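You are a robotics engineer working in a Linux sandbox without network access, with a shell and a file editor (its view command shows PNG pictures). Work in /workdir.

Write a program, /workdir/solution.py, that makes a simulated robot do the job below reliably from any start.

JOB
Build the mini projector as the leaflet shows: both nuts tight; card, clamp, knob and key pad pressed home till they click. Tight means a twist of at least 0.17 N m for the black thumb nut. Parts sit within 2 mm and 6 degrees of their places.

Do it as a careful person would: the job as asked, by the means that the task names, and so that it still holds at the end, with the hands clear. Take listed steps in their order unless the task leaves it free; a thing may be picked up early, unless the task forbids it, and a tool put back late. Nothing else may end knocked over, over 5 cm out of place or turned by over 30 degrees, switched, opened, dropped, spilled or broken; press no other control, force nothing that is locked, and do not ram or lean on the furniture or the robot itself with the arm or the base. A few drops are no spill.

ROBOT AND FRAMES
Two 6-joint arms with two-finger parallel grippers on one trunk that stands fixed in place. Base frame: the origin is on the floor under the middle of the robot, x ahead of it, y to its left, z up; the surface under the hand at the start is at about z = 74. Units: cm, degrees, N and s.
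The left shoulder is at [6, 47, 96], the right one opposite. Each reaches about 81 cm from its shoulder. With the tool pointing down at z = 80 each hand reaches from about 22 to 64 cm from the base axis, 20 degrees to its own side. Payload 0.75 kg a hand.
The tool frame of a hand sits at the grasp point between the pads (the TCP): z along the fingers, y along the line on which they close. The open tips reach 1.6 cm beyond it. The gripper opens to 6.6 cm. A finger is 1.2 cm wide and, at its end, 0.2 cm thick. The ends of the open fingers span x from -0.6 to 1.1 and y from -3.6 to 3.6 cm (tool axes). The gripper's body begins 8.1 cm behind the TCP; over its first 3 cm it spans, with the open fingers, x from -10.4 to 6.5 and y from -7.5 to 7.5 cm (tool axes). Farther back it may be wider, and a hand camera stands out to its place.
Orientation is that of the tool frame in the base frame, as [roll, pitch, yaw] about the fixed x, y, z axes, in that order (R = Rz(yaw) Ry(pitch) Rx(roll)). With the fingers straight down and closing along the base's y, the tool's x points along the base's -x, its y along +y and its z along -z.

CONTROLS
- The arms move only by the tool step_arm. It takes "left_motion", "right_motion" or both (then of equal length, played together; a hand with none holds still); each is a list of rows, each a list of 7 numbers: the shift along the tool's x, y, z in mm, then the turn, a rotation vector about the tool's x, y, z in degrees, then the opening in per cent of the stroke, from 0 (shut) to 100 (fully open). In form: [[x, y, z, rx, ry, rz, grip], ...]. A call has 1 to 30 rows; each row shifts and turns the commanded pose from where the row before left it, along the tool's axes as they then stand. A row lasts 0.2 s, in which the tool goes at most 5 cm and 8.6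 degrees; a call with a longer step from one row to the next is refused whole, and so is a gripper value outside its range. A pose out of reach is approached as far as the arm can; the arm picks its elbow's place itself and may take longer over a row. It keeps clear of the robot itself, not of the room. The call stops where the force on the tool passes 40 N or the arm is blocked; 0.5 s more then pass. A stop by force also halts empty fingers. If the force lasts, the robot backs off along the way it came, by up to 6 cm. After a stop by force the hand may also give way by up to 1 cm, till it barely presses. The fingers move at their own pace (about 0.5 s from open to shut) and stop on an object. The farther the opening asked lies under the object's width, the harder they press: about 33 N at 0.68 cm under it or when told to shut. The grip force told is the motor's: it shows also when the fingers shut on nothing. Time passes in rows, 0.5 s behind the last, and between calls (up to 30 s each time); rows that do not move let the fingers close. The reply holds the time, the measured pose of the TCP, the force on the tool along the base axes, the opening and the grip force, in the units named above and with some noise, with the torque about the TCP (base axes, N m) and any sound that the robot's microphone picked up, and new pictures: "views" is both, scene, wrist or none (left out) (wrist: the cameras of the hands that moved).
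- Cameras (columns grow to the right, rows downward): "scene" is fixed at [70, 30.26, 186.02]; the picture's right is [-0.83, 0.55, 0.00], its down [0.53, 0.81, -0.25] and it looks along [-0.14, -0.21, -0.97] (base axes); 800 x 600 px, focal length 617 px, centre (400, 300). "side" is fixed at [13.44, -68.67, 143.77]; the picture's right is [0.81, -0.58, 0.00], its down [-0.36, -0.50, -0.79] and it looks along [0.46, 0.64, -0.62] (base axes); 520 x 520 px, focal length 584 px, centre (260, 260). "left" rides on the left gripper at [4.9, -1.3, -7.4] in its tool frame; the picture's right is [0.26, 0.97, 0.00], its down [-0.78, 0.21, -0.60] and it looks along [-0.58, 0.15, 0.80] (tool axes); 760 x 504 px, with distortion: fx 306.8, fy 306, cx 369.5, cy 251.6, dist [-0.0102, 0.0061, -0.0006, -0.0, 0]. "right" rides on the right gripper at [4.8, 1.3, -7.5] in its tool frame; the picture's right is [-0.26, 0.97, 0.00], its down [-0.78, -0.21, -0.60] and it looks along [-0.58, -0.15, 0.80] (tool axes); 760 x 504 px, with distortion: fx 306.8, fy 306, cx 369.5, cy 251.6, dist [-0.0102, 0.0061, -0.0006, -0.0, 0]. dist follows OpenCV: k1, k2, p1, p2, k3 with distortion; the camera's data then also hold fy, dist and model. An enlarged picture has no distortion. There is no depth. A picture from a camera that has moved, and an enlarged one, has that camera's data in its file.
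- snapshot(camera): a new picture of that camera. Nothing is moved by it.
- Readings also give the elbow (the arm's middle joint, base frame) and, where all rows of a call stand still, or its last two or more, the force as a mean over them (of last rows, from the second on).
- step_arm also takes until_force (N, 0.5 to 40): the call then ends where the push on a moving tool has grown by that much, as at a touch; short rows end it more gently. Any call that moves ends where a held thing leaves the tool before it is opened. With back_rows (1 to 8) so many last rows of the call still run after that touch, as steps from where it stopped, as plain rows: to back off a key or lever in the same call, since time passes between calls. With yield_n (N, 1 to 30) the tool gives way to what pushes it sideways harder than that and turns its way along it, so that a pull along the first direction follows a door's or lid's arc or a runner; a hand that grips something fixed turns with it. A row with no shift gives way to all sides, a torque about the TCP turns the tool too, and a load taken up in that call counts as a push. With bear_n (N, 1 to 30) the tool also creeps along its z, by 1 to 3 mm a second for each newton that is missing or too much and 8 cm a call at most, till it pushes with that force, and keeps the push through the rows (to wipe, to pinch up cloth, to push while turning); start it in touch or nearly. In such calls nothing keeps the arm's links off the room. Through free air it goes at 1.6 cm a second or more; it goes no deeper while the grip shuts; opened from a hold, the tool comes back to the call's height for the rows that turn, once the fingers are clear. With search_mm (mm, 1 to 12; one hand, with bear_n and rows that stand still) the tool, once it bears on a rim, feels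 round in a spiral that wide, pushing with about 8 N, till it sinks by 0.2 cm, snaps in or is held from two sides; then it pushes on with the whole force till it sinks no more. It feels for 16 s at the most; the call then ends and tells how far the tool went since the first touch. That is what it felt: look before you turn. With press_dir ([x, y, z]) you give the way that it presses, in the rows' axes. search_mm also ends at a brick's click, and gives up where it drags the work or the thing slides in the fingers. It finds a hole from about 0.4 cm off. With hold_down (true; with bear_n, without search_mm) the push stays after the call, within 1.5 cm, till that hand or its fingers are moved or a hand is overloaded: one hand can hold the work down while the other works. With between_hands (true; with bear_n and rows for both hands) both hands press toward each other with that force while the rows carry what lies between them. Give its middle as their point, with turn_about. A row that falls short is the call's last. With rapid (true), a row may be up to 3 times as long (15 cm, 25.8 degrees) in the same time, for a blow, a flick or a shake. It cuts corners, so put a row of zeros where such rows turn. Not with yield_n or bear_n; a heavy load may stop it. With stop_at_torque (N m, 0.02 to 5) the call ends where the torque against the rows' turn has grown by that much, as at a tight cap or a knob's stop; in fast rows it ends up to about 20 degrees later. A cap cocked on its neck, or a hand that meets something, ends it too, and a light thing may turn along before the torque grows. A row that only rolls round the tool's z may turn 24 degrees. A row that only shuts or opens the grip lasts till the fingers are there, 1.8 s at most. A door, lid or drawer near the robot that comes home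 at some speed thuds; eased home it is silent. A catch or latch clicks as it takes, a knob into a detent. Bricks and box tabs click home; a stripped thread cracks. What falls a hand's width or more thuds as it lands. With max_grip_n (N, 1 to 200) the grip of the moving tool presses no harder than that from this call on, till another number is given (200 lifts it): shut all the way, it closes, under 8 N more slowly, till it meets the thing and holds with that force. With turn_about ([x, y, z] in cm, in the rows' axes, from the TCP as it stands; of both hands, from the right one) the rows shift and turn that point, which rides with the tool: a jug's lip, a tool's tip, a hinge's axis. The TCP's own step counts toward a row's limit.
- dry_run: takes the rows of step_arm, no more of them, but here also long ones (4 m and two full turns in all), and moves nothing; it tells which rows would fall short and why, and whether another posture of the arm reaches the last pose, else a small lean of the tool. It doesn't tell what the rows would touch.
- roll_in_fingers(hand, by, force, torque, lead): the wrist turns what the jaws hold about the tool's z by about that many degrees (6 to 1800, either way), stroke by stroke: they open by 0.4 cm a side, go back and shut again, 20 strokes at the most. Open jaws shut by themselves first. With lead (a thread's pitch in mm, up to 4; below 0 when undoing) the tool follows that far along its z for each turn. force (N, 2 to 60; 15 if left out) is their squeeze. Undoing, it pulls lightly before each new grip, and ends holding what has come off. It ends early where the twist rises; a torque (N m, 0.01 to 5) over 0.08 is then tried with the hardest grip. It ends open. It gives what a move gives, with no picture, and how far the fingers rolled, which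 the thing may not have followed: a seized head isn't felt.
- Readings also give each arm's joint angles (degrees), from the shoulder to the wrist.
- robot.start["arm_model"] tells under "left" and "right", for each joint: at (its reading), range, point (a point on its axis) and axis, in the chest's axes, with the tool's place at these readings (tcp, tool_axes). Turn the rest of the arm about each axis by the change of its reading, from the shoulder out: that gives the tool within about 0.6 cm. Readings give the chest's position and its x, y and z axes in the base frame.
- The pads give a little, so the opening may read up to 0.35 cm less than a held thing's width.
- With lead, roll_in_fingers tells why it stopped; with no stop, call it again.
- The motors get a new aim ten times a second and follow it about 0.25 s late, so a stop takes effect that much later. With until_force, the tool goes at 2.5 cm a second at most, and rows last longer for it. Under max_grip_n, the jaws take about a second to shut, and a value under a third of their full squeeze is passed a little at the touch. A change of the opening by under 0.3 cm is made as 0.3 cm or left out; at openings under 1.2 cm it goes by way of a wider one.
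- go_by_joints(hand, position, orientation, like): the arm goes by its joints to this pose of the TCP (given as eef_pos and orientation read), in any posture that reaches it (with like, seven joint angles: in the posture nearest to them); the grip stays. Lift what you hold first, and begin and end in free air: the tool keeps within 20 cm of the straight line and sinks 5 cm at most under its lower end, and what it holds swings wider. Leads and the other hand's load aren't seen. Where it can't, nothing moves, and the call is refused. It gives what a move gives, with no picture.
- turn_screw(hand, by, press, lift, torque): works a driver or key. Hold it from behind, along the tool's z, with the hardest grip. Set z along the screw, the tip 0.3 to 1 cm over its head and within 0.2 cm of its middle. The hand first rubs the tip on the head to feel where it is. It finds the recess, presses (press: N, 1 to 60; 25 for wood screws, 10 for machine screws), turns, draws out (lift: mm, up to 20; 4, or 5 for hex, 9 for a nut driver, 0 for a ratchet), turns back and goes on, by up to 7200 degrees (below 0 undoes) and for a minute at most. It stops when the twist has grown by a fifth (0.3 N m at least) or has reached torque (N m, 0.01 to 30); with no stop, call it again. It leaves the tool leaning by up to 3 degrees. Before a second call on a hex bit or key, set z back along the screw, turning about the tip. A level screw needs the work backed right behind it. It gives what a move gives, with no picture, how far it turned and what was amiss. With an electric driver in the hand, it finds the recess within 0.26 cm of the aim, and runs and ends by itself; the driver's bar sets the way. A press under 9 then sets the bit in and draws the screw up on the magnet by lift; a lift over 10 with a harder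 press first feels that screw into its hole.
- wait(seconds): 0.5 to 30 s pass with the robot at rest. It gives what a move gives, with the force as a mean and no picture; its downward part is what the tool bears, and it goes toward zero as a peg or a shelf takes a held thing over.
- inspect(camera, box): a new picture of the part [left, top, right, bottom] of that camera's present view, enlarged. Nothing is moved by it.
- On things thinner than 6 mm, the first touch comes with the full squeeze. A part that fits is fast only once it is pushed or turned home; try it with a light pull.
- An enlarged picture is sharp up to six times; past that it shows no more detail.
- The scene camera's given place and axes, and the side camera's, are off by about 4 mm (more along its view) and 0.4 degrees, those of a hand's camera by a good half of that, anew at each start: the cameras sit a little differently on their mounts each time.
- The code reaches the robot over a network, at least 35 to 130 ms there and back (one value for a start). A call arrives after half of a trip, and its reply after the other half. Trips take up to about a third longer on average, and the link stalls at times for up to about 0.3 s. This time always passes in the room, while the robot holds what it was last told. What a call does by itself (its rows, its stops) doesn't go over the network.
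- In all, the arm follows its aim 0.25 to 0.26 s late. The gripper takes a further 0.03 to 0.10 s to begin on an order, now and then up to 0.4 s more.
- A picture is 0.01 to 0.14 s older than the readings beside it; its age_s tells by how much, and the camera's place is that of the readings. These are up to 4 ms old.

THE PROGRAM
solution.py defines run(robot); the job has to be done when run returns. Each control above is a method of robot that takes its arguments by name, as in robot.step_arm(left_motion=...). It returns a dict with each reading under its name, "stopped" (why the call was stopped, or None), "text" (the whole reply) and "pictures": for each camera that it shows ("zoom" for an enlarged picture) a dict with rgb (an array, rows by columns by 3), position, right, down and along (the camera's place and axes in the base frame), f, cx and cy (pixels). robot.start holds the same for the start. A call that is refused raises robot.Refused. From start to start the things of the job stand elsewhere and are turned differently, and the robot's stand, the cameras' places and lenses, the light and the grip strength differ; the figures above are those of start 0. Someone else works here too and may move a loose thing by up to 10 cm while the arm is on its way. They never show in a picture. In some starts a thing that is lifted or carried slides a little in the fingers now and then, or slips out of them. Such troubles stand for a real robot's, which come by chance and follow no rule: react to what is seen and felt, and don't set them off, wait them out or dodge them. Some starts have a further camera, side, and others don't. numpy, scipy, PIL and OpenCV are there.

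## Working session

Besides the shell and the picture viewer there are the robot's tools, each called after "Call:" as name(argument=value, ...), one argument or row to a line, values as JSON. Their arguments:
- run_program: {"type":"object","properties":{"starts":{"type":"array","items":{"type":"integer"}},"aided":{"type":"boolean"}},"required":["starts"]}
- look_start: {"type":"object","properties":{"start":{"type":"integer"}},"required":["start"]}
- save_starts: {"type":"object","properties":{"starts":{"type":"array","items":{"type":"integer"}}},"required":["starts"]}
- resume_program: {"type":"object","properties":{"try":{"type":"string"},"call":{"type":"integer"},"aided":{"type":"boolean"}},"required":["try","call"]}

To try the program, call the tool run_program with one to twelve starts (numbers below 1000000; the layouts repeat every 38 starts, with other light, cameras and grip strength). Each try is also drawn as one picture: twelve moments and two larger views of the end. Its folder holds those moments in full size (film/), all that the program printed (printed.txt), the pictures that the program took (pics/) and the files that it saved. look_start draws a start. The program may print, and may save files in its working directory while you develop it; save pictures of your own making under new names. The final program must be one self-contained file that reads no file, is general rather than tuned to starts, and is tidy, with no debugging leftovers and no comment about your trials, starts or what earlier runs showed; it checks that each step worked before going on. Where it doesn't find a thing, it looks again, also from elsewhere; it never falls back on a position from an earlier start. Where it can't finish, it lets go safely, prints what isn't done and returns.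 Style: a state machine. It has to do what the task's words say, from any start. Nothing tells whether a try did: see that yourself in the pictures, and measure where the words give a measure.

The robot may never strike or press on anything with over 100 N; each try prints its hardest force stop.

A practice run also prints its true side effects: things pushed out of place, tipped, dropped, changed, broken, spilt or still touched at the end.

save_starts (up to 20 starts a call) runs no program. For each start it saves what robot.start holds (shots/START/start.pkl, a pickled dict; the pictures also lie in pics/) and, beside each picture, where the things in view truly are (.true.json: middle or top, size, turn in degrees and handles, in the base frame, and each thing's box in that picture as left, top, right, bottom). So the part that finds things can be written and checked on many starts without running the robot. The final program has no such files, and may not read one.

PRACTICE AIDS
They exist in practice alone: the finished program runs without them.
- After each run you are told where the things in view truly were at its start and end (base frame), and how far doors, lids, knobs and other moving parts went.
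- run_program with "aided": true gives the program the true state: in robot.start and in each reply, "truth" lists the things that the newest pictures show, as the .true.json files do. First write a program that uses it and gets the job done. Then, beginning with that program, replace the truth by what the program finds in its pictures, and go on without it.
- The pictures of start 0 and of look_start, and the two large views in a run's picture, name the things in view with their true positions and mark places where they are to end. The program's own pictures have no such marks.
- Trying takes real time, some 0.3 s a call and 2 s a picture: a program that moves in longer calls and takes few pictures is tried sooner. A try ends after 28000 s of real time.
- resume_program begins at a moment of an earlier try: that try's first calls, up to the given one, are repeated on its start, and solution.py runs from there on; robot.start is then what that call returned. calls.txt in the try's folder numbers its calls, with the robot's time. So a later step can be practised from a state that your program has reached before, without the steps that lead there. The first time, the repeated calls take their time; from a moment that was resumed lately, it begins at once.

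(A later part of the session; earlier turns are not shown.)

```bash
cd /workdir; python dev/short.py 053; grep -h "VERIFY #" runs/053_start224/log.txt | cut -c1-130; grep -h "^[a-z_]*: " runs/053*/log.txt
```

```text
220 t1467 cpu193 snaps 4 nuts ['2182/0.27', '2187/0.25'] | the projector is built | c257 verify: white plate does not sit in its place; c739 grasp: keypad has moved; c744 approach: keypad is not where it was
224 t1247 cpu140 snaps 4 nuts ['2185/0.26', '2181/0.29'] | the projector is built | c56 approach: lens has been moved; ROCK1:cover; ROCK2:cover; ROCK1:cover; ROCK2:cover; ROCK1:cover; ROCK2:cover; ROCK1:cover; ROCK2:cover; push:knob
   VERIFY #31 board snug 0.59 loose 0.59 lead +0.000 [-0.3 -0.2 0.6] [0.7 0.2 -0.1] bare 0.12
   VERIFY #33 board snug 0.61 loose 0.61 lead +0.000 [-0.2 -0.1 0.3] [0.1 0.3 -0.2] bare 0.09
   VERIFY #42 speaker snug 0.58 loose 0.58 lead +0.034 [-0.6 1.3 2.1] [3.9 2.1 0.3] bare 0.10
   VERIFY #44 speaker snug 0.64 loose 0.63 lead +0.000 [0.1 0.5 0.0] [1.1 -0.5 -0.2] bare 0.02
   VERIFY #64 funnel snug 0.58 loose 0.59 lead +0.000 [-0.2 0.3 0.0] [-0.1 0.5 -0.5] bare 0.06
   VERIFY #66 funnel snug 0.57 loose 0.59 lead +0.000 [-0.4 0.1 0.5] [-0.4 -0.3 -0.7] bare 0.04
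   VERIFY #75 lamp snug 0.61 loose 0.59 lead +0.000 [-0.3 -0.2 0.3] [-0.9 0.0 0.3] bare 0.16
   VERIFY #77 lamp snug 0.67 loose 0.68 lead +0.000 [-0.1 0.1 -0.1] [0.1 -0.8 -0.1] bare 0.08
   VERIFY #90 orange plate snug 0.58 loose 0.60 lead +0.018 [-0.0 -0.4 1.6] [-1.9 0.7 0.6] bare 0.03
   VERIFY #92 orange plate snug 0.52 loose 0.53 lead +0.000 [0.3 0.1 0.4] [0.3 -0.2 0.1] bare 0.02
   VERIFY #103 white plate snug 0.67 loose 0.65 lead +0.038 [-2.3 -0.2 2.5] [-3.0 7.4 -1.8] bare 0.04
   VERIFY #105 white plate snug 0.73 loose 0.48 lead +0.034 [-0.8 0.2 2.3] [-0.1 -0.5 0.1] bare 0.01
   VERIFY #116 white plate snug 0.76 loose 0.78 lead +0.000 [0.2 -0.6 0.9] [0.1 0.1 -0.0] bare 0.03
   VERIFY #118 white plate snug 0.70 loose 0.75 lead +0.030 [-0.1 -0.4 2.2] [0.1 -0.6 -0.0] bare 0.04
   VERIFY #129 blue plate snug 0.43 loose 0.46 lead +0.206 [-2.2 -0.9 2.4] [-3.6 5.9 -0.5] bare 0.04
   VERIFY #131 blue plate snug 0.43 loose 0.46 lead -0.001 [-2.0 0.7 2.9] [2.0 5.2 1.2] bare 0.01
   VERIFY #140 fan snug 0.41 loose 0.45 lead +0.027 [-0.6 0.6 8.0] [-3.3 -6.8 0.4] bare 0.04
   VERIFY #142 fan snug 0.47 loose 0.48 lead -0.011 [-0.8 -0.0 2.9] [1.6 0.8 0.8] bare 0.03
   VERIFY #153 mirror snug 0.64 loose 0.64 lead +0.000 [-0.1 -0.1 0.6] [-0.2 0.3 0.0] bare 0.06
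   VERIFY #155 mirror snug 0.43 loose 0.24 lead -0.062 [-0.1 -2.9 3.5] [-7.6 -2.0 -0.5] bare 0.02
   VERIFY #164 lens snug 0.41 loose 0.47 lead +0.000 [0.2 0.1 -0.9] [-0.5 -1.5 -0.1] bare 0.10
   VERIFY #166 lens snug 0.42 loose 0.45 lead +0.000 [0.3 0.2 -0.9] [-0.5 -1.1 -0.1] bare 0.12
   VERIFY #189 cover snug 0.52 loose 0.53 lead +0.016 [-1.7 -1.5 -0.5] [0.3 -0.3 0.2] bare 0.04
   VERIFY #191 cover snug 0.54 loose 0.55 lead +0.013 [-1.5 -0.8 -0.6] [0.3 0.1 0.1] bare 0.05
verify: the white plate does not sit in its place
grasp: the keypad has moved
approach: the keypad is not where it was
approach: the lens has been moved
```

Call:
run_program(
  starts=[225,226,227,228,229,230,231,232,233,234,235,236],
  aided=true,
)

```text
start 225: the program ran to its end; ended at 1250 s after 727 calls; force stops 0; side effects: none; picture: runs/054_start225/film.png
truly, at the start (base frame, cm): projector chassis middle [47.2, 1.9, 77.5], turned -178.0 degrees; finned lamp block middle [67.6, 17.5, 76.2], turned 88.0 degrees; reflector funnel middle [34.5, 32.8, 76.2], turned -39.0 degrees; grooved lens plate middle [49.1, 30.8, 76.8], turned -92.0 degrees; orange heat filter middle [48.9, 22.8, 76.8], turned -92.0 degrees; blue picture panel middle [49.2, 34.8, 76.8], turned -92.0 degrees; grooved lens plate middle [48.8, 18.8, 76.8], turned -92.0 degrees; green framed mirror middle [49.0, 26.8, 76.8], turned -92.0 degrees; cooling fan middle [33.2, 14.7, 76.0], turned 128.0 degrees; green main board middle [23.7, 4.0, 75.0], turned 54.0 degrees; speaker middle [30.2, 24.1, 75.1], turned -113.0 degrees; projector lens middle [24.0, -4.3, 75.8], turned 161.0 degrees; white projector cover middle [52.9, -32.9, 77.4], turned -99.0 degrees; red driver card middle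 [24.2, 14.2, 75.8], turned -61.0 degrees; yellow lens clamp middle [31.5, -0.6, 74.6], turned -120.0 degrees; black thumb nut middle [36.0, -9.3, 74.6], turned 65.0 degrees
truly, at the end (base frame, cm): projector chassis middle [34.6, -2.9, 77.5], turned -71.0 degrees; finned lamp block middle [34.3, 5.1, 77.0], turned -71.0 degrees; reflector funnel middle [35.3, 2.3, 77.0], turned -71.0 degrees; grooved lens plate middle [36.0, 0.1, 77.0], turned -71.0 degrees; orange heat filter middle [36.5, -1.2, 77.0], turned 109.0 degrees; blue picture panel middle [37.0, -2.5, 77.0], turned 109.0 degrees; grooved lens plate middle [37.4, -3.9, 77.0], turned -71.0 degrees; green framed mirror middle [38.7, -7.6, 77.0], turned -26.0 degrees; cooling fan middle [29.3, 2.2, 76.8], turned 109.0 degrees; green main board middle [30.3, -1.4, 76.3], turned -71.0 degrees; speaker middle [31.7, -5.3, 75.9], turned -71.0 degrees; projector lens middle [32.1, -10.0, 77.4], turned -71.0 degrees; white projector cover middle [34.6, -2.9, 79.0], turned -71.0 degrees; red driver card middle [31.3, -0.6, 76.8], turned 108.0 degrees; yellow lens clamp middle [34.5, -9.1, 77.2], turned 109.0 degrees; black thumb nut middle [42.0, -9.2, 80.6], turned -69.0 degrees

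start 226: the program ran to its end; ended at 1311 s after 791 calls; force stops 0; side effects: none; picture: runs/054_start226/film.png
truly, at the start (base frame, cm): projector chassis middle [49.5, -1.1, 77.5], turned -111.0 degrees; finned lamp block middle [27.1, 0.0, 76.2], turned -180.0 degrees; reflector funnel middle [63.8, 14.4, 76.2], turned -11.0 degrees; grooved lens plate middle [52.2, 35.2, 76.8], turned -96.0 degrees; orange heat filter middle [51.4, 27.3, 76.8], turned -96.0 degrees; blue picture panel middle [52.6, 39.2, 76.8], turned -96.0 degrees; grooved lens plate middle [51.0, 23.3, 76.8], turned -96.0 degrees; green framed mirror middle [51.8, 31.3, 76.8], turned -96.0 degrees; cooling fan middle [33.2, 32.4, 76.0], turned -75.0 degrees; green main board middle [39.5, 21.4, 75.0], turned 71.0 degrees; speaker middle [63.3, 20.7, 75.1], turned -83.0 degrees; projector lens middle [52.7, -19.0, 75.8], turned 21.0 degrees; white projector cover middle [64.8, -38.3, 77.4], turned 174.0 degrees; red driver card middle [30.8, 16.2, 75.8], turned -53.0 degrees; yellow lens clamp middle [62.4, -22.0, 74.6], turned -55.0 degrees; black thumb nut middle [37.9, -32.2, 74.6], turned 48.0 degrees
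truly, at the end (base frame, cm): projector chassis middle [35.6, 4.8, 77.5], turned -122.0 degrees; finned lamp block middle [41.7, 10.1, 77.0], turned -122.0 degrees; reflector funnel middle [40.2, 7.6, 77.0], turned -122.0 degrees; grooved lens plate middle [38.9, 5.7, 77.0], turned -122.0 degrees; orange heat filter middle [38.2, 4.4, 77.0], turned 58.0 degrees; blue picture panel middle [37.5, 3.3, 77.0], turned 58.0 degrees; grooved lens plate middle [36.7, 2.1, 77.0], turned 58.0 degrees; green framed mirror middle [34.6, -1.4, 77.0], turned 103.0 degrees; cooling fan middle [36.3, 12.2, 76.8], turned 59.0 degrees; green main board middle [34.2, 9.1, 76.3], turned -122.0 degrees; speaker middle [32.0, 5.6, 75.9], turned -122.0 degrees; projector lens middle [28.5, 2.4, 77.4], turned -122.0 degrees; white projector cover middle [35.5, 4.9, 79.0], turned -122.0 degrees; red driver card middle [35.3, 8.9, 76.8], turned 57.0 degrees; yellow lens clamp middle [30.8, 1.0, 77.2], turned -122.0 degrees; black thumb nut middle [35.5, -4.8, 80.6], turned 3.0 degrees

start 227: the program ran to its end; ended at 1384 s after 782 calls; force stops 0; side effects: none; picture: runs/054_start227/film.png
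truly, at the start (base frame, cm): projector chassis middle [28.7, 11.0, 77.5], turned 84.0 degrees; finned lamp block middle [26.4, 52.1, 76.2], turned -115.0 degrees; reflector funnel middle [48.8, 1.9, 76.2], turned 176.0 degrees; grooved lens plate middle [43.3, 42.1, 76.8], turned -75.0 degrees; orange heat filter middle [45.3, 34.4, 76.8], turned -75.0 degrees; blue picture panel middle [42.2, 46.0, 76.8], turned -75.0 degrees; grooved lens plate middle [46.3, 30.5, 76.8], turned -75.0 degrees; green framed mirror middle [44.3, 38.2, 76.8], turned -75.0 degrees; cooling fan middle [41.8, 19.7, 76.0], turned 16.0 degrees; green main board middle [49.1, 13.8, 75.0], turned -134.0 degrees; speaker middle [24.5, 38.1, 75.1], turned 33.0 degrees; projector lens middle [25.5, -9.7, 75.8], turned 130.0 degrees; white projector cover middle [49.8, -18.0, 77.4], turned -107.0 degrees; red driver card middle [24.3, 27.5, 75.8], turned -75.0 degrees; yellow lens clamp middle [25.3, -22.4, 74.6], turned -28.0 degrees; black thumb nut middle [42.7, 8.0, 74.6], turned 84.0 degrees
truly, at the end (base frame, cm): projector chassis middle [31.6, 3.9, 77.5], turned -165.0 degrees; finned lamp block middle [39.7, 3.7, 77.0], turned -164.0 degrees; reflector funnel middle [36.8, 2.9, 77.0], turned -165.0 degrees; grooved lens plate middle [34.6, 2.3, 77.0], turned -165.0 degrees; orange heat filter middle [33.2, 1.9, 77.0], turned -165.0 degrees; blue picture panel middle [31.9, 1.5, 77.0], turned -165.0 degrees; grooved lens plate middle [30.5, 1.2, 77.0], turned -165.0 degrees; green framed mirror middle [26.7, 0.1, 77.0], turned -120.0 degrees; cooling fan middle [37.1, 8.9, 76.8], turned -165.0 degrees; green main board middle [33.5, 8.1, 76.3], turned -165.0 degrees; speaker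 middle [29.4, 7.0, 75.9], turned 15.0 degrees; projector lens middle [24.8, 7.0, 77.4], turned -165.0 degrees; white projector cover middle [31.6, 3.9, 79.0], turned -165.0 degrees; red driver card middle [34.2, 7.1, 76.8], turned 15.0 degrees; yellow lens clamp middle [25.5, 4.4, 77.2], turned -165.0 degrees; black thumb nut middle [38.4, 10.9, 80.6], turned 69.0 degrees

start 228: the program ran to its end; ended at 1381 s after 783 calls; force stops 0; side effects: none; picture: runs/054_start228/film.png
truly, at the start (base frame, cm): projector chassis middle [43.1, 10.3, 77.5], turned -88.0 degrees; finned lamp block middle [39.1, 45.8, 76.2], turned 37.0 degrees; reflector funnel middle [41.0, 38.9, 76.2], turned 87.0 degrees; grooved lens plate middle [53.0, 46.0, 76.8], turned -90.0 degrees; orange heat filter middle [53.0, 38.0, 76.8], turned -90.0 degrees; blue picture panel middle [53.0, 50.0, 76.8], turned -90.0 degrees; grooved lens plate middle [53.0, 34.0, 76.8], turned -90.0 degrees; green framed mirror middle [53.0, 42.0, 76.8], turned -90.0 degrees; cooling fan middle [68.6, 35.2, 76.0], turned -115.0 degrees; green main board middle [56.5, 22.0, 75.0], turned -63.0 degrees; speaker middle [61.6, 50.3, 75.1], turned 159.0 degrees; projector lens middle [31.6, -11.0, 75.8], turned -60.0 degrees; white projector cover middle [65.0, -24.4, 77.4], turned 35.0 degrees; red driver card middle [28.4, 28.3, 75.8], turned -84.0 degrees; yellow lens clamp middle [38.2, -22.7, 74.6], turned 59.0 degrees; black thumb nut middle [27.4, -19.7, 74.6], turned 54.0 degrees
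truly, at the end (base frame, cm): projector chassis middle [36.5, 7.1, 77.5], turned -163.0 degrees; finned lamp block middle [44.6, 7.0, 77.0], turned -163.0 degrees; reflector funnel middle [41.8, 6.2, 77.0], turned -163.0 degrees; grooved lens plate middle [39.5, 5.5, 77.0], turned -163.0 degrees; orange heat filter middle [38.2, 5.0, 77.0], turned -163.0 degrees; blue picture panel middle [36.9, 4.7, 77.0], turned -162.0 degrees; grooved lens plate middle [35.6, 4.2, 77.0], turned -163.0 degrees; green framed mirror middle [31.7, 3.0, 77.0], turned -118.0 degrees; cooling fan middle [41.8, 12.2, 76.8], turned 17.0 degrees; green main board middle [38.3, 11.3, 76.3], turned -163.0 degrees; speaker middle [34.3, 10.0, 75.9], turned -163.0 degrees; projector lens middle [29.7, 9.8, 77.4], turned -163.0 degrees; white projector cover middle [36.6, 7.1, 79.0], turned -163.0 degrees; red driver card middle [39.0, 10.3, 76.8], turned -163.0 degrees; yellow lens clamp middle [30.4, 7.4, 77.2], turned -162.0 degrees; black thumb nut middle [30.1, -0.2, 80.6], turned 28.0 degrees

start 229: the program ran to its end; ended at 1414 s after 811 calls; force stops 0; side effects: none; picture: runs/054_start229/film.png
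truly, at the start (base frame, cm): projector chassis middle [31.9, 19.1, 77.5], turned -86.0 degrees; finned lamp block middle [59.6, 47.8, 76.2], turned 2.0 degrees; reflector funnel middle [32.0, 58.1, 76.2], turned 31.0 degrees; grooved lens plate middle [40.5, 52.4, 76.8], turned -85.0 degrees; orange heat filter middle [41.2, 44.4, 76.8], turned -85.0 degrees; blue picture panel middle [40.2, 56.4, 76.8], turned -85.0 degrees; grooved lens plate middle [41.5, 40.4, 76.8], turned -85.0 degrees; green framed mirror middle [40.9, 48.4, 76.8], turned -85.0 degrees; cooling fan middle [47.4, 19.0, 76.0], turned -84.0 degrees; green main board middle [52.0, 6.2, 75.0], turned -17.0 degrees; speaker middle [47.7, 29.9, 75.1], turned -27.0 degrees; projector lens middle [21.8, 0.9, 75.8], turned 134.0 degrees; white projector cover middle [49.2, -12.0, 77.4], turned 93.0 degrees; red driver card middle [31.5, 40.7, 75.8], turned -101.0 degrees; yellow lens clamp middle [21.0, 16.7, 74.6], turned 89.0 degrees; black thumb nut middle [20.1, 8.7, 74.6], turned -101.0 degrees
truly, at the end (base frame, cm): projector chassis middle [31.9, 20.6, 77.5], turned -83.0 degrees; finned lamp block middle [33.4, 28.5, 77.0], turned -83.0 degrees; reflector funnel middle [33.8, 25.6, 77.0], turned -84.0 degrees; grooved lens plate middle [34.0, 23.2, 77.0], turned -83.0 degrees; orange heat filter middle [34.2, 21.8, 77.0], turned -83.0 degrees; blue picture panel middle [34.4, 20.4, 77.0], turned -83.0 degrees; grooved lens plate middle [34.6, 19.1, 77.0], turned -83.0 degrees; green framed mirror middle [35.0, 15.1, 77.0], turned -38.0 degrees; cooling fan middle [27.9, 26.8, 76.8], turned 97.0 degrees; green main board middle [28.1, 23.0, 76.3], turned -83.0 degrees; speaker middle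 [28.7, 18.9, 75.9], turned -83.0 degrees; projector lens middle [28.0, 14.3, 77.4], turned -83.0 degrees; white projector cover middle [32.0, 20.6, 79.0], turned -83.0 degrees; red driver card middle [29.2, 23.6, 76.8], turned 96.0 degrees; yellow lens clamp middle [30.5, 14.6, 77.2], turned -83.0 degrees; black thumb nut middle [26.0, 28.3, 80.6], turned -48.0 degrees

start 230: the program ran to its end; ended at 1483 s after 860 calls; force stops 2, the hardest at 43 N; side effects: none; picture: runs/054_start230/film.png
truly, at the start (base frame, cm): projector chassis middle [44.9, 6.0, 77.5], turned -93.0 degrees; finned lamp block middle [69.1, 46.1, 76.2], turned 95.0 degrees; reflector funnel middle [30.2, 8.5, 76.2], turned -177.0 degrees; grooved lens plate middle [50.6, 41.3, 76.8], turned -95.0 degrees; orange heat filter middle [49.9, 33.3, 76.8], turned -95.0 degrees; blue picture panel middle [50.9, 45.3, 76.8], turned -95.0 degrees; grooved lens plate middle [49.5, 29.3, 76.8], turned -95.0 degrees; green framed mirror middle [50.2, 37.3, 76.8], turned -95.0 degrees; cooling fan middle [32.6, 2.5, 76.0], turned -59.0 degrees; green main board middle [32.8, 46.9, 75.0], turned -56.0 degrees; speaker middle [38.4, 31.7, 75.1], turned 70.0 degrees; projector lens middle [61.5, 13.3, 75.8], turned 78.0 degrees; white projector cover middle [56.8, -33.1, 77.4], turned -20.0 degrees; red driver card middle [35.1, 24.4, 75.8], turned -87.0 degrees; yellow lens clamp middle [56.6, -3.7, 74.6], turned -93.0 degrees; black thumb nut middle [32.6, -3.2, 74.6], turned -151.0 degrees
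truly, at the end (base frame, cm): projector chassis middle [32.4, 10.5, 77.5], turned -94.0 degrees; finned lamp block middle [35.3, 18.0, 77.0], turned -94.0 degrees; reflector funnel middle [35.2, 15.0, 77.0], turned -94.0 degrees; grooved lens plate middle [35.0, 12.7, 77.0], turned -94.0 degrees; orange heat filter middle [34.9, 11.3, 77.0], turned -94.0 degrees; blue picture panel middle [34.8, 9.9, 77.0], turned 86.0 degrees; grooved lens plate middle [34.7, 8.5, 77.0], turned -94.0 degrees; green framed mirror middle [34.4, 4.5, 77.0], turned -49.0 degrees; cooling fan middle [29.6, 17.3, 76.8], turned 86.0 degrees; green main board middle [29.2, 13.6, 76.3], turned -94.0 degrees; speaker middle [28.9, 9.5, 75.9], turned -94.0 degrees; projector lens middle [27.4, 5.1, 77.4], turned -94.0 degrees; white projector cover middle [32.4, 10.5, 79.0], turned -94.0 degrees; red driver card middle [30.3, 13.9, 76.8], turned 86.0 degrees; yellow lens clamp middle [29.9, 4.8, 77.2], turned 86.0 degrees; black thumb nut middle [36.8, 1.9, 80.6], turned 144.0 degrees

start 231: the program ran to its end; ended at 1248 s after 712 calls; force stops 0; side effects: none; picture: runs/054_start231/film.png
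truly, at the start (base frame, cm): projector chassis middle [40.0, 13.0, 77.5], turned -90.0 degrees; finned lamp block middle [30.2, 39.0, 76.2], turned 110.0 degrees; reflector funnel middle [51.9, 22.8, 76.2], turned -88.0 degrees; grooved lens plate middle [47.2, 46.4, 76.8], turned -90.0 degrees; orange heat filter middle [47.1, 38.4, 76.8], turned -90.0 degrees; blue picture panel middle [47.2, 50.4, 76.8], turned -90.0 degrees; grooved lens plate middle [47.1, 34.4, 76.8], turned -90.0 degrees; green framed mirror middle [47.2, 42.4, 76.8], turned -90.0 degrees; cooling fan middle [55.9, 45.1, 76.0], turned -89.0 degrees; green main board middle [31.4, 30.4, 75.0], turned 98.0 degrees; speaker middle [28.3, 18.0, 75.1], turned -9.0 degrees; projector lens middle [52.9, 12.0, 75.8], turned -76.0 degrees; white projector cover middle [47.3, -21.4, 77.4], turned 151.0 degrees; red driver card middle [24.7, 30.6, 75.8], turned -110.0 degrees; yellow lens clamp middle [25.0, 9.2, 74.6], turned -76.0 degrees; black thumb nut middle [50.9, -2.2, 74.6], turned -64.0 degrees
truly, at the end (base frame, cm): projector chassis middle [37.6, 12.6, 77.5], turned -95.0 degrees; finned lamp block middle [40.6, 20.1, 77.0], turned -95.0 degrees; reflector funnel middle [40.4, 17.2, 77.0], turned -95.0 degrees; grooved lens plate middle [40.2, 14.8, 77.0], turned -95.0 degrees; orange heat filter middle [40.1, 13.5, 77.0], turned -95.0 degrees; blue picture panel middle [40.0, 12.0, 77.0], turned -95.0 degrees; grooved lens plate middle [39.9, 10.7, 77.0], turned -95.0 degrees; green framed mirror middle [39.6, 6.7, 77.0], turned -50.0 degrees; cooling fan middle [34.8, 19.5, 76.8], turned 85.0 degrees; green main board middle [34.4, 15.8, 76.3], turned -94.0 degrees; speaker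 middle [34.0, 11.7, 75.9], turned -95.0 degrees; projector lens middle [32.5, 7.3, 77.4], turned -95.0 degrees; white projector cover middle [37.6, 12.7, 79.0], turned -95.0 degrees; red driver card middle [35.5, 16.1, 76.8], turned 84.0 degrees; yellow lens clamp middle [35.0, 7.0, 77.2], turned 85.0 degrees; black thumb nut middle [33.3, 21.4, 80.6], turned 28.0 degrees

start 232: the program ran to its end; ended at 1468 s after 825 calls; force stops 1, the hardest at 43 N; side effects: none; picture: runs/054_start232/film.png
truly, at the start (base frame, cm): projector chassis middle [48.7, 4.2, 77.5], turned -162.0 degrees; finned lamp block middle [47.2, 17.6, 76.2], turned -145.0 degrees; reflector funnel middle [37.8, 34.7, 76.2], turned -50.0 degrees; grooved lens plate middle [46.2, 40.3, 76.8], turned -88.0 degrees; orange heat filter middle [46.5, 32.3, 76.8], turned -88.0 degrees; blue picture panel middle [46.1, 44.3, 76.8], turned -88.0 degrees; grooved lens plate middle [46.6, 28.3, 76.8], turned -88.0 degrees; green framed mirror middle [46.4, 36.3, 76.8], turned -88.0 degrees; cooling fan middle [31.6, 43.6, 76.0], turned 172.0 degrees; green main board middle [62.6, 26.6, 75.0], turned -178.0 degrees; speaker middle [40.6, 17.1, 75.1], turned -171.0 degrees; projector lens middle [30.6, -14.3, 75.9], turned -143.0 degrees; white projector cover middle [51.5, -29.4, 77.4], turned 167.0 degrees; red driver card middle [32.1, 26.9, 75.8], turned -69.0 degrees; yellow lens clamp middle [49.4, -11.4, 74.6], turned 72.0 degrees; black thumb nut middle [60.1, -16.3, 74.6], turned -21.0 degrees
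truly, at the end (base frame, cm): projector chassis middle [31.6, 3.7, 77.5], turned -146.0 degrees; finned lamp block middle [39.3, 6.0, 77.0], turned -146.0 degrees; reflector funnel middle [36.9, 4.3, 77.0], turned -146.0 degrees; grooved lens plate middle [34.9, 3.0, 77.0], turned -146.0 degrees; orange heat filter middle [33.8, 2.2, 77.0], turned -146.0 degrees; blue picture panel middle [32.6, 1.5, 77.0], turned -146.0 degrees; grooved lens plate middle [31.4, 0.7, 77.0], turned -146.0 degrees; green framed mirror middle [28.1, -1.5, 77.0], turned -101.0 degrees; cooling fan middle [35.3, 10.1, 76.8], turned 34.0 degrees; green main board middle [32.0, 8.2, 76.3], turned -146.0 degrees; speaker middle [28.5, 5.8, 75.9], turned 34.0 degrees; projector lens middle [24.2, 4.3, 77.4], turned -146.0 degrees; white projector cover middle [31.6, 3.7, 79.0], turned -146.0 degrees; red driver card middle [33.0, 7.5, 76.8], turned 33.0 degrees; yellow lens clamp middle [25.6, 2.2, 77.2], turned -146.0 degrees; black thumb nut middle [35.8, 12.5, 80.6], turned 109.0 degrees

start 233: the program ran to its end; ended at 1267 s after 743 calls; force stops 0; side effects: none; picture: runs/054_start233/film.png
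truly, at the start (base frame, cm): projector chassis middle [44.6, 11.3, 77.5], turned 85.0 degrees; finned lamp block middle [39.8, 28.6, 76.2], turned 104.0 degrees; reflector funnel middle [52.8, 53.0, 76.2], turned 70.0 degrees; grooved lens plate middle [48.0, 41.0, 76.8], turned -90.0 degrees; orange heat filter middle [48.0, 33.0, 76.8], turned -90.0 degrees; blue picture panel middle [48.0, 45.0, 76.8], turned -90.0 degrees; grooved lens plate middle [48.0, 29.0, 76.8], turned -90.0 degrees; green framed mirror middle [48.0, 37.0, 76.8], turned -90.0 degrees; cooling fan middle [54.2, -6.8, 76.0], turned -43.0 degrees; green main board middle [56.8, 21.4, 75.0], turned 75.0 degrees; speaker middle [40.0, 50.5, 75.1], turned 68.0 degrees; projector lens middle [29.5, 6.8, 75.8], turned -100.0 degrees; white projector cover middle [54.4, -30.3, 77.4], turned 87.0 degrees; red driver card middle [23.6, 25.0, 75.8], turned -121.0 degrees; yellow lens clamp middle [58.2, -14.2, 74.6], turned 67.0 degrees; black thumb nut middle [57.5, -0.2, 74.6], turned 139.0 degrees
truly, at the end (base frame, cm): projector chassis middle [33.1, 1.1, 77.5], turned 3.0 degrees; finned lamp block middle [25.3, 3.0, 77.0], turned 3.0 degrees; reflector funnel middle [28.2, 3.2, 77.0], turned 4.0 degrees; grooved lens plate middle [30.6, 3.3, 77.0], turned 4.0 degrees; orange heat filter middle [32.0, 3.4, 77.0], turned 3.0 degrees; blue picture panel middle [33.3, 3.5, 77.0], turned 4.0 degrees; grooved lens plate middle [34.7, 3.6, 77.0], turned 4.0 degrees; green framed mirror middle [38.7, 3.9, 77.0], turned 49.0 degrees; cooling fan middle [26.7, -2.6, 76.8], turned -176.0 degrees; green main board middle [30.4, -2.6, 76.3], turned 4.0 degrees; speaker middle [34.6, -2.3, 75.9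], turned 4.0 degrees; projector lens middle [39.2, -3.2, 77.4], turned 4.0 degrees; white projector cover middle [33.1, 1.0, 79.0], turned 4.0 degrees; red driver card middle [29.9, -1.5, 76.8], turned 4.0 degrees; yellow lens clamp middle [39.0, -0.7, 77.2], turned -176.0 degrees; black thumb nut middle [41.1, 6.6, 80.6], turned -39.0 degrees

start 234: the program ran to its end; ended at 1329 s after 775 calls; force stops 0; side effects: none; picture: runs/054_start234/film.png
truly, at the start (base frame, cm): projector chassis middle [51.4, 0.2, 77.5], turned -89.0 degrees; finned lamp block middle [50.8, 30.3, 76.2], turned -99.0 degrees; reflector funnel middle [33.8, 33.9, 76.2], turned -128.0 degrees; grooved lens plate middle [64.0, 34.3, 76.8], turned -89.0 degrees; orange heat filter middle [64.1, 26.3, 76.8], turned -89.0 degrees; blue picture panel middle [63.9, 38.3, 76.8], turned -89.0 degrees; grooved lens plate middle [64.2, 22.3, 76.8], turned -89.0 degrees; green framed mirror middle [64.0, 30.3, 76.8], turned -89.0 degrees; cooling fan middle [42.7, 25.5, 76.0], turned -96.0 degrees; green main board middle [33.2, 6.5, 75.0], turned 106.0 degrees; speaker middle [44.7, 48.4, 75.1], turned -114.0 degrees; projector lens middle [63.7, 3.3, 75.8], turned 1.0 degrees; white projector cover middle [62.3, -27.1, 77.4], turned -74.0 degrees; red driver card middle [33.6, 21.1, 75.8], turned -107.0 degrees; yellow lens clamp middle [38.3, -4.6, 74.6], turned -143.0 degrees; black thumb nut middle [60.3, -13.3, 74.6], turned 89.0 degrees
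truly, at the end (base frame, cm): projector chassis middle [37.0, 3.9, 77.5], turned -93.0 degrees; finned lamp block middle [39.8, 11.5, 77.0], turned -93.0 degrees; reflector funnel middle [39.7, 8.5, 77.0], turned -93.0 degrees; grooved lens plate middle [39.6, 6.2, 77.0], turned -93.0 degrees; orange heat filter middle [39.5, 4.8, 77.0], turned -93.0 degrees; blue picture panel middle [39.4, 3.4, 77.0], turned -93.0 degrees; grooved lens plate middle [39.4, 2.0, 77.0], turned -93.0 degrees; green framed mirror middle [39.1, -2.0, 77.0], turned 132.0 degrees; cooling fan middle [34.1, 10.7, 76.8], turned 87.0 degrees; green main board middle [33.7, 7.0, 76.3], turned -93.0 degrees; speaker middle [33.5, 2.8, 75.9], turned 87.0 degrees; projector lens middle [32.0, -1.6, 77.4], turned -93.0 degrees; white projector cover middle [37.1, 4.0, 79.0], turned -93.0 degrees; red driver card middle [34.8, 7.3, 76.8], turned 86.0 degrees; yellow lens clamp middle [34.6, -1.7, 77.2], turned 87.0 degrees; black thumb nut middle [32.5, 12.6, 80.6], turned 153.0 degrees

start 235: the program ran to its end; ended at 1514 s after 835 calls; force stops 0; side effects: none; picture: runs/054_start235/film.png
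truly, at the start (base frame, cm): projector chassis middle [53.7, 12.5, 77.5], turned -1.0 degrees; finned lamp block middle [35.7, 15.5, 76.2], turned 61.0 degrees; reflector funnel middle [39.2, 40.7, 76.2], turned -81.0 degrees; grooved lens plate middle [61.5, 39.4, 76.8], turned -106.0 degrees; orange heat filter middle [59.3, 31.8, 76.8], turned -106.0 degrees; blue picture panel middle [62.7, 43.3, 76.8], turned -106.0 degrees; grooved lens plate middle [58.2, 27.9, 76.8], turned -106.0 degrees; green framed mirror middle [60.4, 35.6, 76.8], turned -106.0 degrees; cooling fan middle [46.6, 57.0, 76.0], turned -99.0 degrees; green main board middle [69.6, 11.9, 75.0], turned 61.0 degrees; speaker middle [39.9, 51.6, 75.1], turned -67.0 degrees; projector lens middle [48.1, -21.5, 75.8], turned -141.0 degrees; white projector cover middle [65.1, -32.2, 77.4], turned 163.0 degrees; red driver card middle [46.1, 28.8, 75.8], turned -89.0 degrees; yellow lens clamp middle [61.9, -1.2, 74.6], turned -121.0 degrees; black thumb nut middle [55.7, 2.1, 74.6], turned 111.0 degrees
truly, at the end (base frame, cm): projector chassis middle [36.3, 3.4, 77.5], turned -91.0 degrees; finned lamp block middle [38.8, 11.1, 77.0], turned -91.0 degrees; reflector funnel middle [38.8, 8.1, 77.0], turned -91.0 degrees; grooved lens plate middle [38.7, 1.6, 77.0], turned 89.0 degrees; orange heat filter middle [38.7, 4.4, 77.0], turned -91.0 degrees; blue picture panel middle [38.7, 3.0, 77.0], turned 89.0 degrees; grooved lens plate middle [38.8, 5.8, 77.0], turned 89.0 degrees; green framed mirror middle [38.6, -2.4, 77.0], turned 134.0 degrees; cooling fan middle [33.1, 10.1, 76.8], turned 89.0 degrees; green main board middle [32.9, 6.4, 76.3], turned -91.0 degrees; speaker middle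 [32.8, 2.2, 75.9], turned -91.0 degrees; projector lens middle [31.6, -2.2, 77.4], turned -92.0 degrees; white projector cover middle [36.2, 3.4, 79.0], turned -91.0 degrees; red driver card middle [34.0, 6.8, 76.8], turned 88.0 degrees; yellow lens clamp middle [34.1, -2.3, 77.2], turned 90.0 degrees; black thumb nut middle [31.4, 11.9, 80.6], turned 113.0 degrees

start 236: the program ran to its end; ended at 1150 s after 691 calls; force stops 0; side effects: none; picture: runs/054_start236/film.png
truly, at the start (base frame, cm): projector chassis middle [47.0, 2.7, 77.5], turned -54.0 degrees; finned lamp block middle [30.9, 50.7, 76.2], turned -28.0 degrees; reflector funnel middle [57.6, 48.9, 76.2], turned 82.0 degrees; grooved lens plate middle [48.6, 34.3, 76.8], turned -66.0 degrees; orange heat filter middle [51.7, 27.0, 76.8], turned -66.0 degrees; blue picture panel middle [47.0, 38.0, 76.8], turned -66.0 degrees; grooved lens plate middle [53.3, 23.3, 76.8], turned -66.0 degrees; green framed mirror middle [50.2, 30.7, 76.8], turned -66.0 degrees; cooling fan middle [35.4, 39.8, 76.0], turned -106.0 degrees; green main board middle [26.1, 5.0, 75.0], turned -17.0 degrees; speaker middle [36.5, 46.2, 75.1], turned 108.0 degrees; projector lens middle [59.3, -14.7, 75.8], turned -175.0 degrees; white projector cover middle [52.6, -27.8, 77.4], turned 167.0 degrees; red driver card middle [24.8, 13.9, 75.8], turned -111.0 degrees; yellow lens clamp middle [36.4, -29.4, 74.6], turned -21.0 degrees; black thumb nut middle [30.2, -39.6, 74.6], turned -70.0 degrees
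truly, at the end (base frame, cm): projector chassis middle [36.7, 4.8, 77.5], turned -107.0 degrees; finned lamp block middle [41.3, 11.4, 77.0], turned -107.0 degrees; reflector funnel middle [40.4, 8.6, 77.0], turned -107.0 degrees; grooved lens plate middle [39.8, 6.3, 77.0], turned -107.0 degrees; orange heat filter middle [39.3, 5.0, 77.0], turned 73.0 degrees; blue picture panel middle [38.9, 3.6, 77.0], turned 73.0 degrees; grooved lens plate middle [38.5, 2.3, 77.0], turned -107.0 degrees; green framed mirror middle [37.3, -1.5, 77.0], turned -62.0 degrees; cooling fan middle [35.5, 12.1, 76.8], turned 73.0 degrees; green main board middle [34.3, 8.6, 76.3], turned -107.0 degrees; speaker middle [33.0, 4.6, 75.9], turned -108.0 degrees; projector lens middle [30.6, 0.6, 77.4], turned -109.0 degrees; white projector cover middle [36.7, 4.8, 79.0], turned -107.0 degrees; red driver card middle [35.4, 8.6, 76.8], turned 72.0 degrees; yellow lens clamp middle [33.0, -0.2, 77.2], turned 72.0 degrees; black thumb nut middle [39.1, -4.6, 80.6], turned -69.0 degrees
```

```bash
cd /workdir; python dev/short.py 054 | cut -c1-520
```

```text
225 t1242 cpu127 snaps 4 nuts ['2179/0.26', '2182/0.28'] | the projector is built | 
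226 t1301 cpu145 snaps 4 nuts ['2284/0.23', '2163/0.25'] | the projector is built | ROCK1:lens; c405 insert: lens has turned in fingers; c536 screw: nut is not tight yet; push:keypad
227 t1376 cpu146 snaps 4 nuts ['2216/0.24', '2189/0.24'] | the projector is built | c155 grasp: funnel has moved; c160 approach: funnel is not where it was
228 t1371 cpu190 snaps 4 nuts ['2188/0.27', '2234/0.27'] | the projector is built | push:clamp; c479 lift: right arm held thing left tool; c524 lift: right arm held thing left tool
229 t1408 cpu200 snaps 4 nuts ['2167/0.28', '2182/0.27'] | the projector is built | c83 carry: left arm held thing left tool; ROCK1:lens; push:knob
230 t1473 cpu168 snaps 4 nuts ['2198/0.25', '2167/0.25'] | the projector is built | c321 verify: blue plate does not sit in its place; c416 lift: left arm held thing left tool; push:knob
231 t1238 cpu128 snaps 4 nuts ['2565/0.26', '2167/0.26'] | the projector is built | push:knob
232 t1457 cpu232 snaps 4 nuts ['2188/0.26', '2174/0.27'] | the projector is built | c586 grasp: fingers do not get down to nut; c599 grasp: fingers do not get down to nut; c613 grasp: right arm force on tool passed its limit at 43 N (readings are 
233 t1257 cpu159 snaps 4 nuts ['2175/0.28', '2167/0.30'] | the projector is built | c97 grasp: speaker has moved; c102 approach: speaker is not where it was; ROCK1:cover; ROCK2:cover; c586 lift: right arm held thing left tool; push:knob
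234 t1320 cpu164 snaps 4 nuts ['2177/0.26', '2184/0.31'] | the projector is built | c308 grasp: fingers do not get down to blue plate
235 t1505 cpu223 snaps 4 nuts ['2188/0.32', '2165/0.27'] | the projector is built | c126 carry: left arm held thing left tool; ROCK1:card; ROCK1:cover; ROCK2:cover; c604 set_down: left arm held thing left tool
236 t1139 cpu136 snaps 4 nuts ['2180/0.26', '2166/0.29'] | the projector is built | 
```

```bash
cd /workdir; grep -B22 -A8 "fingers do not get down to the nut" runs/054_start232/log.txt | cut -c1-200 | head -120
```

```text
CHOOSE t=946 cpu=135 c564
LET_GO t=946 cpu=138 c564
   TEXT c566 right hand out of reach, approached as far as the arm can: row 5 (row 5: the arm would meet the robot's body; short by 0.7 cm and 1.0 degrees)
CHOOSE t=960 cpu=138 c568
SURVEY t=960 cpu=138 c568
   enter nut 0.34 [22.0 -28.0] 0
CHOOSE t=966 cpu=139 c572
EXAMINE t=966 cpu=139 c572
   see #207 keypad 0.33 d=[1.0 -0.5 0.2] [0.2 0.0 0.4] 
   RIVALS #208 nut r0:0.56 r1:0.43 r0:0.21 r2:0.16 [22.1 -28.1 74.4] | tilt 4 true None None
   RIVALS #209 nut r0:0.43 r1:0.38 r2:0.17 r0:0.15 [22.1 -28.1 74.1] | tilt 4 true None None
   RIVALS #210 nut r0:0.37 r1:0.36 [22.2 -28.0 74.0] | tilt 2 true None None
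   RIVALS #211 nut r0:0.35 r1:0.35 r2:0.13 [22.1 -28.1 74.1] | tilt 2 true None None
   RIVALS #212 nut r1:0.35 r0:0.34 r2:0.14 [22.2 -28.2 74.6] | tilt 179 true None None
CHOOSE t=1012 cpu=161 c583
   plan nut right w2.2 lean37->(48,-19)41
APPROACH t=1012 cpu=164 c583
   see #213 nut 0.32 d=[0.7 0.9 1.5] [-1.4 2.8 -3.6] 
   turns nut [0.00]
GRASP t=1025 cpu=164 c586
   servo [15.4 2.6 -44.9]
   see #214 nut 0.42 d=[0.0 0.4 0.8] [-0.4 0.4 -1.8] 
grasp: the fingers do not get down to the nut
   servo [14.1 2.0 -45.5] [13.7 2.2 -45.8] [12.6 3.1 -42.0] [12.9 3.2 -37.4] [13.0 3.4 -34.1]
RECOVER t=1034 cpu=164 c593
CHOOSE t=1038 cpu=165 c596
   plan nut right w2.2 lean38->(48,-19)41
APPROACH t=1038 cpu=168 c596
   see #215 nut 0.30 d=[0.1 0.6 1.7] [-1.9 1.4 -0.2] 
   turns nut [0.00]
GRASP t=1044 cpu=169 c599
   servo [15.2 3.8 -46.8]
   see #216 nut 0.41 d=[-0.1 -0.1 0.6] [-0.3 -0.6 -1.6] 
grasp: the fingers do not get down to the nut
   servo [14.0 2.9 -46.3] [14.6 2.2 -47.1] [15.2 3.0 -42.3] [15.3 3.1 -38.2] [13.9 3.0 -35.2]
RECOVER t=1053 cpu=169 c606
   TEXT c609 right hand out of reach, approached as far as the arm can: row 2 (row 2: the arm would meet the robot's body; short by 2.4 cm and 1.0 degrees)
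CHOOSE t=1056 cpu=169 c609
   plan nut right w2.2 lean38->(48,-19)41
   TEXT c610 right hand out of reach, approached as far as the arm can: row 1 (row 1: the arm would meet the robot's body; short by 1.6 cm and 1.0 degrees)
APPROACH t=1060 cpu=173 c610
   see #217 nut 0.35 d=[-0.2 -0.1 -0.2] [0.5 1.4 -1.0] 
```

```bash
cd /workdir; grep -B14 -A4 "passed its limit" runs/054_start230/log.txt | cut -c1-200 | head -50; echo ======; grep -B16 -A3 "does not sit" runs/054_start230/log.txt runs/053_start220/log.txt -h | cut -c1-160
```

```text
   see #268 knob 0.38 d=[-0.3 0.0 -1.0] [-0.2 -0.1 -0.1] 
PRESS t=1431 cpu=167 c824
   press 10 h -0.07 F[1 4 -0] 
   press 15 h -0.10 F[4 6 12] 
   press 20 h -0.11 F[5 10 16] 
   press 0 h -0.08 F[5 11 23] 
RELEASE t=1434 cpu=167 c827
PUSH_HOME t=1438 cpu=167 c830
   see #269 projector 0.58 d=[0.8 -0.4 1.4] [-0.1 -0.4 0.1] 
   see #270 knob 0.61 d=[-0.2 -0.3 -1.9] [0.4 6.3 -0.9] 
   servo [-1.3 -0.8 -0.0] [-1.3 -1.9 -3.5] [-0.2 -1.1 -5.4]
   press 14 h 0.27 F[2 6 20] 
   press 20 h 0.27 F[4 10 26] 
   press 25 h 0.27 F[4 13 31] 
   TEXT c840 stopped in row 2 (right hand): the force on the tool passed its limit at 40 N (the readings are from after the stop); the commanded pose is now the measured one
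   press 29 h 0.40 F[-1 -2 0] 
   see #271 projector 0.48 d=[-0.2 -0.6 -0.1] [-0.0 0.4 -0.1] 
   see #272 knob 0.44 d=[1.3 0.7 -0.1] [1.1 -3.1 0.0] 
   servo [0.3 -1.5 -2.6] [-0.2 -0.0 -1.5] [0.1 -1.0 -4.0]
   press 14 h 0.11 F[1 6 21] 
   press 20 h 0.11 F[4 11 27] 
   press 25 h 0.11 F[4 11 33] 
   press 29 h 0.10 F[5 13 37] 
   TEXT c854 heard: snap | stopped in row 2 (right hand): the force on the tool passed its limit at 43 N (the readings are from after the stop); the commanded pose is now the measured one
   press 33 h 0.10 F[-1 -1 -1] CLICK
VERIFY t=1473 cpu=168 c857
CHOOSE t=1473 cpu=168 c857
FINISH t=1473 cpu=168 c857
======
   see #128 chassis 0.57 d=[0.3 0.3 -0.1] [-0.1 -0.1 0.0] err [2 1 0]
   servo [2.0 -2.2 2.3] [1.7 -2.3 1.3] [0.3 0.6 -0.5]
   DOWN h 1.14 of 1.60 xy[0.5 0.6] F[0 0 1] 
   servo [-0.1 1.1 -1.6]
   see #129 blue plate 0.41 d=[-0.0 -0.1 0.1] [-0.1 0.3 -0.3] err [2 -0 1]
RELEASE t=534 cpu=82 c318
VERIFY t=538 cpu=82 c321
   TRUTH c322 blue picture panel [50.8 45.3 76.8] -> [36.0 9.8 77.0] tilt 0 yaw -90.0
   see #130 chassis 0.63 d=[-0.2 -0.1 -0.1] [0.0 0.0 0.0] err [2 0 0]
   VERIFY #131 blue plate snug 0.42 loose 0.43 lead -0.090 [2.1 -2.5 9.1] [-12.8 -3.5 0.6] bare 0.05
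   see #132 chassis 0.67 d=[-0.1 0.1 -0.1] [-0.1 -0.0 -0.0] err [2 0 0]
   VERIFY #133 blue plate snug 0.51 loose 0.26 lead +0.045 [-2.1 0.1 5.1] [-0.1 3.4 0.5] bare 0.02
   see #134 chassis 0.55 d=[0.6 0.1 0.5] [0.0 -0.2 0.0] err [2 0 1]
   VERIFY #135 blue plate snug 0.37 loose 0.39 lead +0.064 [1.0 -1.1 3.7] [-5.4 -1.2 0.3] bare 0.11
   see #136 chassis 0.59 d=[0.1 0.3 -0.1] [-0.2 0.0 -0.0] err [2 1 0]
   VERIFY #137 blue plate snug 0.53 loose 0.58 lead +0.081 [0.0 -0.2 3.7] [-2.9 -3.1 0.6] bare 0.02
verify: the blue plate does not sit in its place
RECOVER t=559 cpu=96 c328
CHOOSE t=567 cpu=96 c330
   plan blue plate left w5.0 lean4->(36,10)0
--
   servo [0.6 0.3 0.8] [0.7 -0.2 1.6] [0.2 0.0 -3.2]
   DOWN h 1.42 of 1.60 xy[-0.0 0.2] F[0 2 4] RIM
   ROCK0 h 1.42 -> 0.70 xy[0.4 -0.8] F[2 -1 -1] 
   ROCK0 h 0.70 -> 0.03 xy[0.8 -1.1] F[1 -1 1] 
   see #103 white plate 0.61 d=[0.0 -0.8 0.0] [-2.2 0.1 -0.1] err [-3 -1 0]
RELEASE t=462 cpu=70 c254
VERIFY t=466 cpu=70 c257
   TRUTH c258 grooved lens plate [52.6 23.4 76.8] -> [34.3 2.2 77.0] tilt 0 yaw -90.0
   see #104 chassis 0.59 d=[-0.3 0.5 0.1] [-0.1 0.1 0.0] err [-2 -0 0]
   VERIFY #105 white plate snug 0.69 loose 0.72 lead +0.000 [-0.3 0.1 1.0] [-1.2 -0.6 0.1] bare 0.13
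   see #106 chassis 0.59 d=[-0.0 0.1 -0.2] [0.1 0.0 -0.1] err [-2 -0 0]
   VERIFY #107 white plate snug 0.47 loose 0.65 lead +0.056 [-3.4 0.2 8.4] [-0.4 -2.3 -0.1] bare 0.01
   see #108 chassis 0.61 d=[0.1 -0.0 0.3] [0.1 -0.2 0.1] err [-2 -0 1]
   VERIFY #109 white plate snug 0.68 loose 0.77 lead +0.079 [-0.2 0.5 2.6] [-1.4 0.3 -0.1] bare 0.10
   see #110 chassis 0.63 d=[-0.1 0.5 -0.2] [-0.1 -0.0 -0.1] err [-2 0 0]
   VERIFY #111 white plate snug 0.68 loose 0.74 lead +0.078 [-0.7 0.4 2.8] [-1.7 -0.9 0.2] bare 0.13
verify: the white plate does not sit in its place
RECOVER t=485 cpu=81 c264
CHOOSE t=493 cpu=81 c266
   plan white plate right w5.0 lean10->(34,2)12
```

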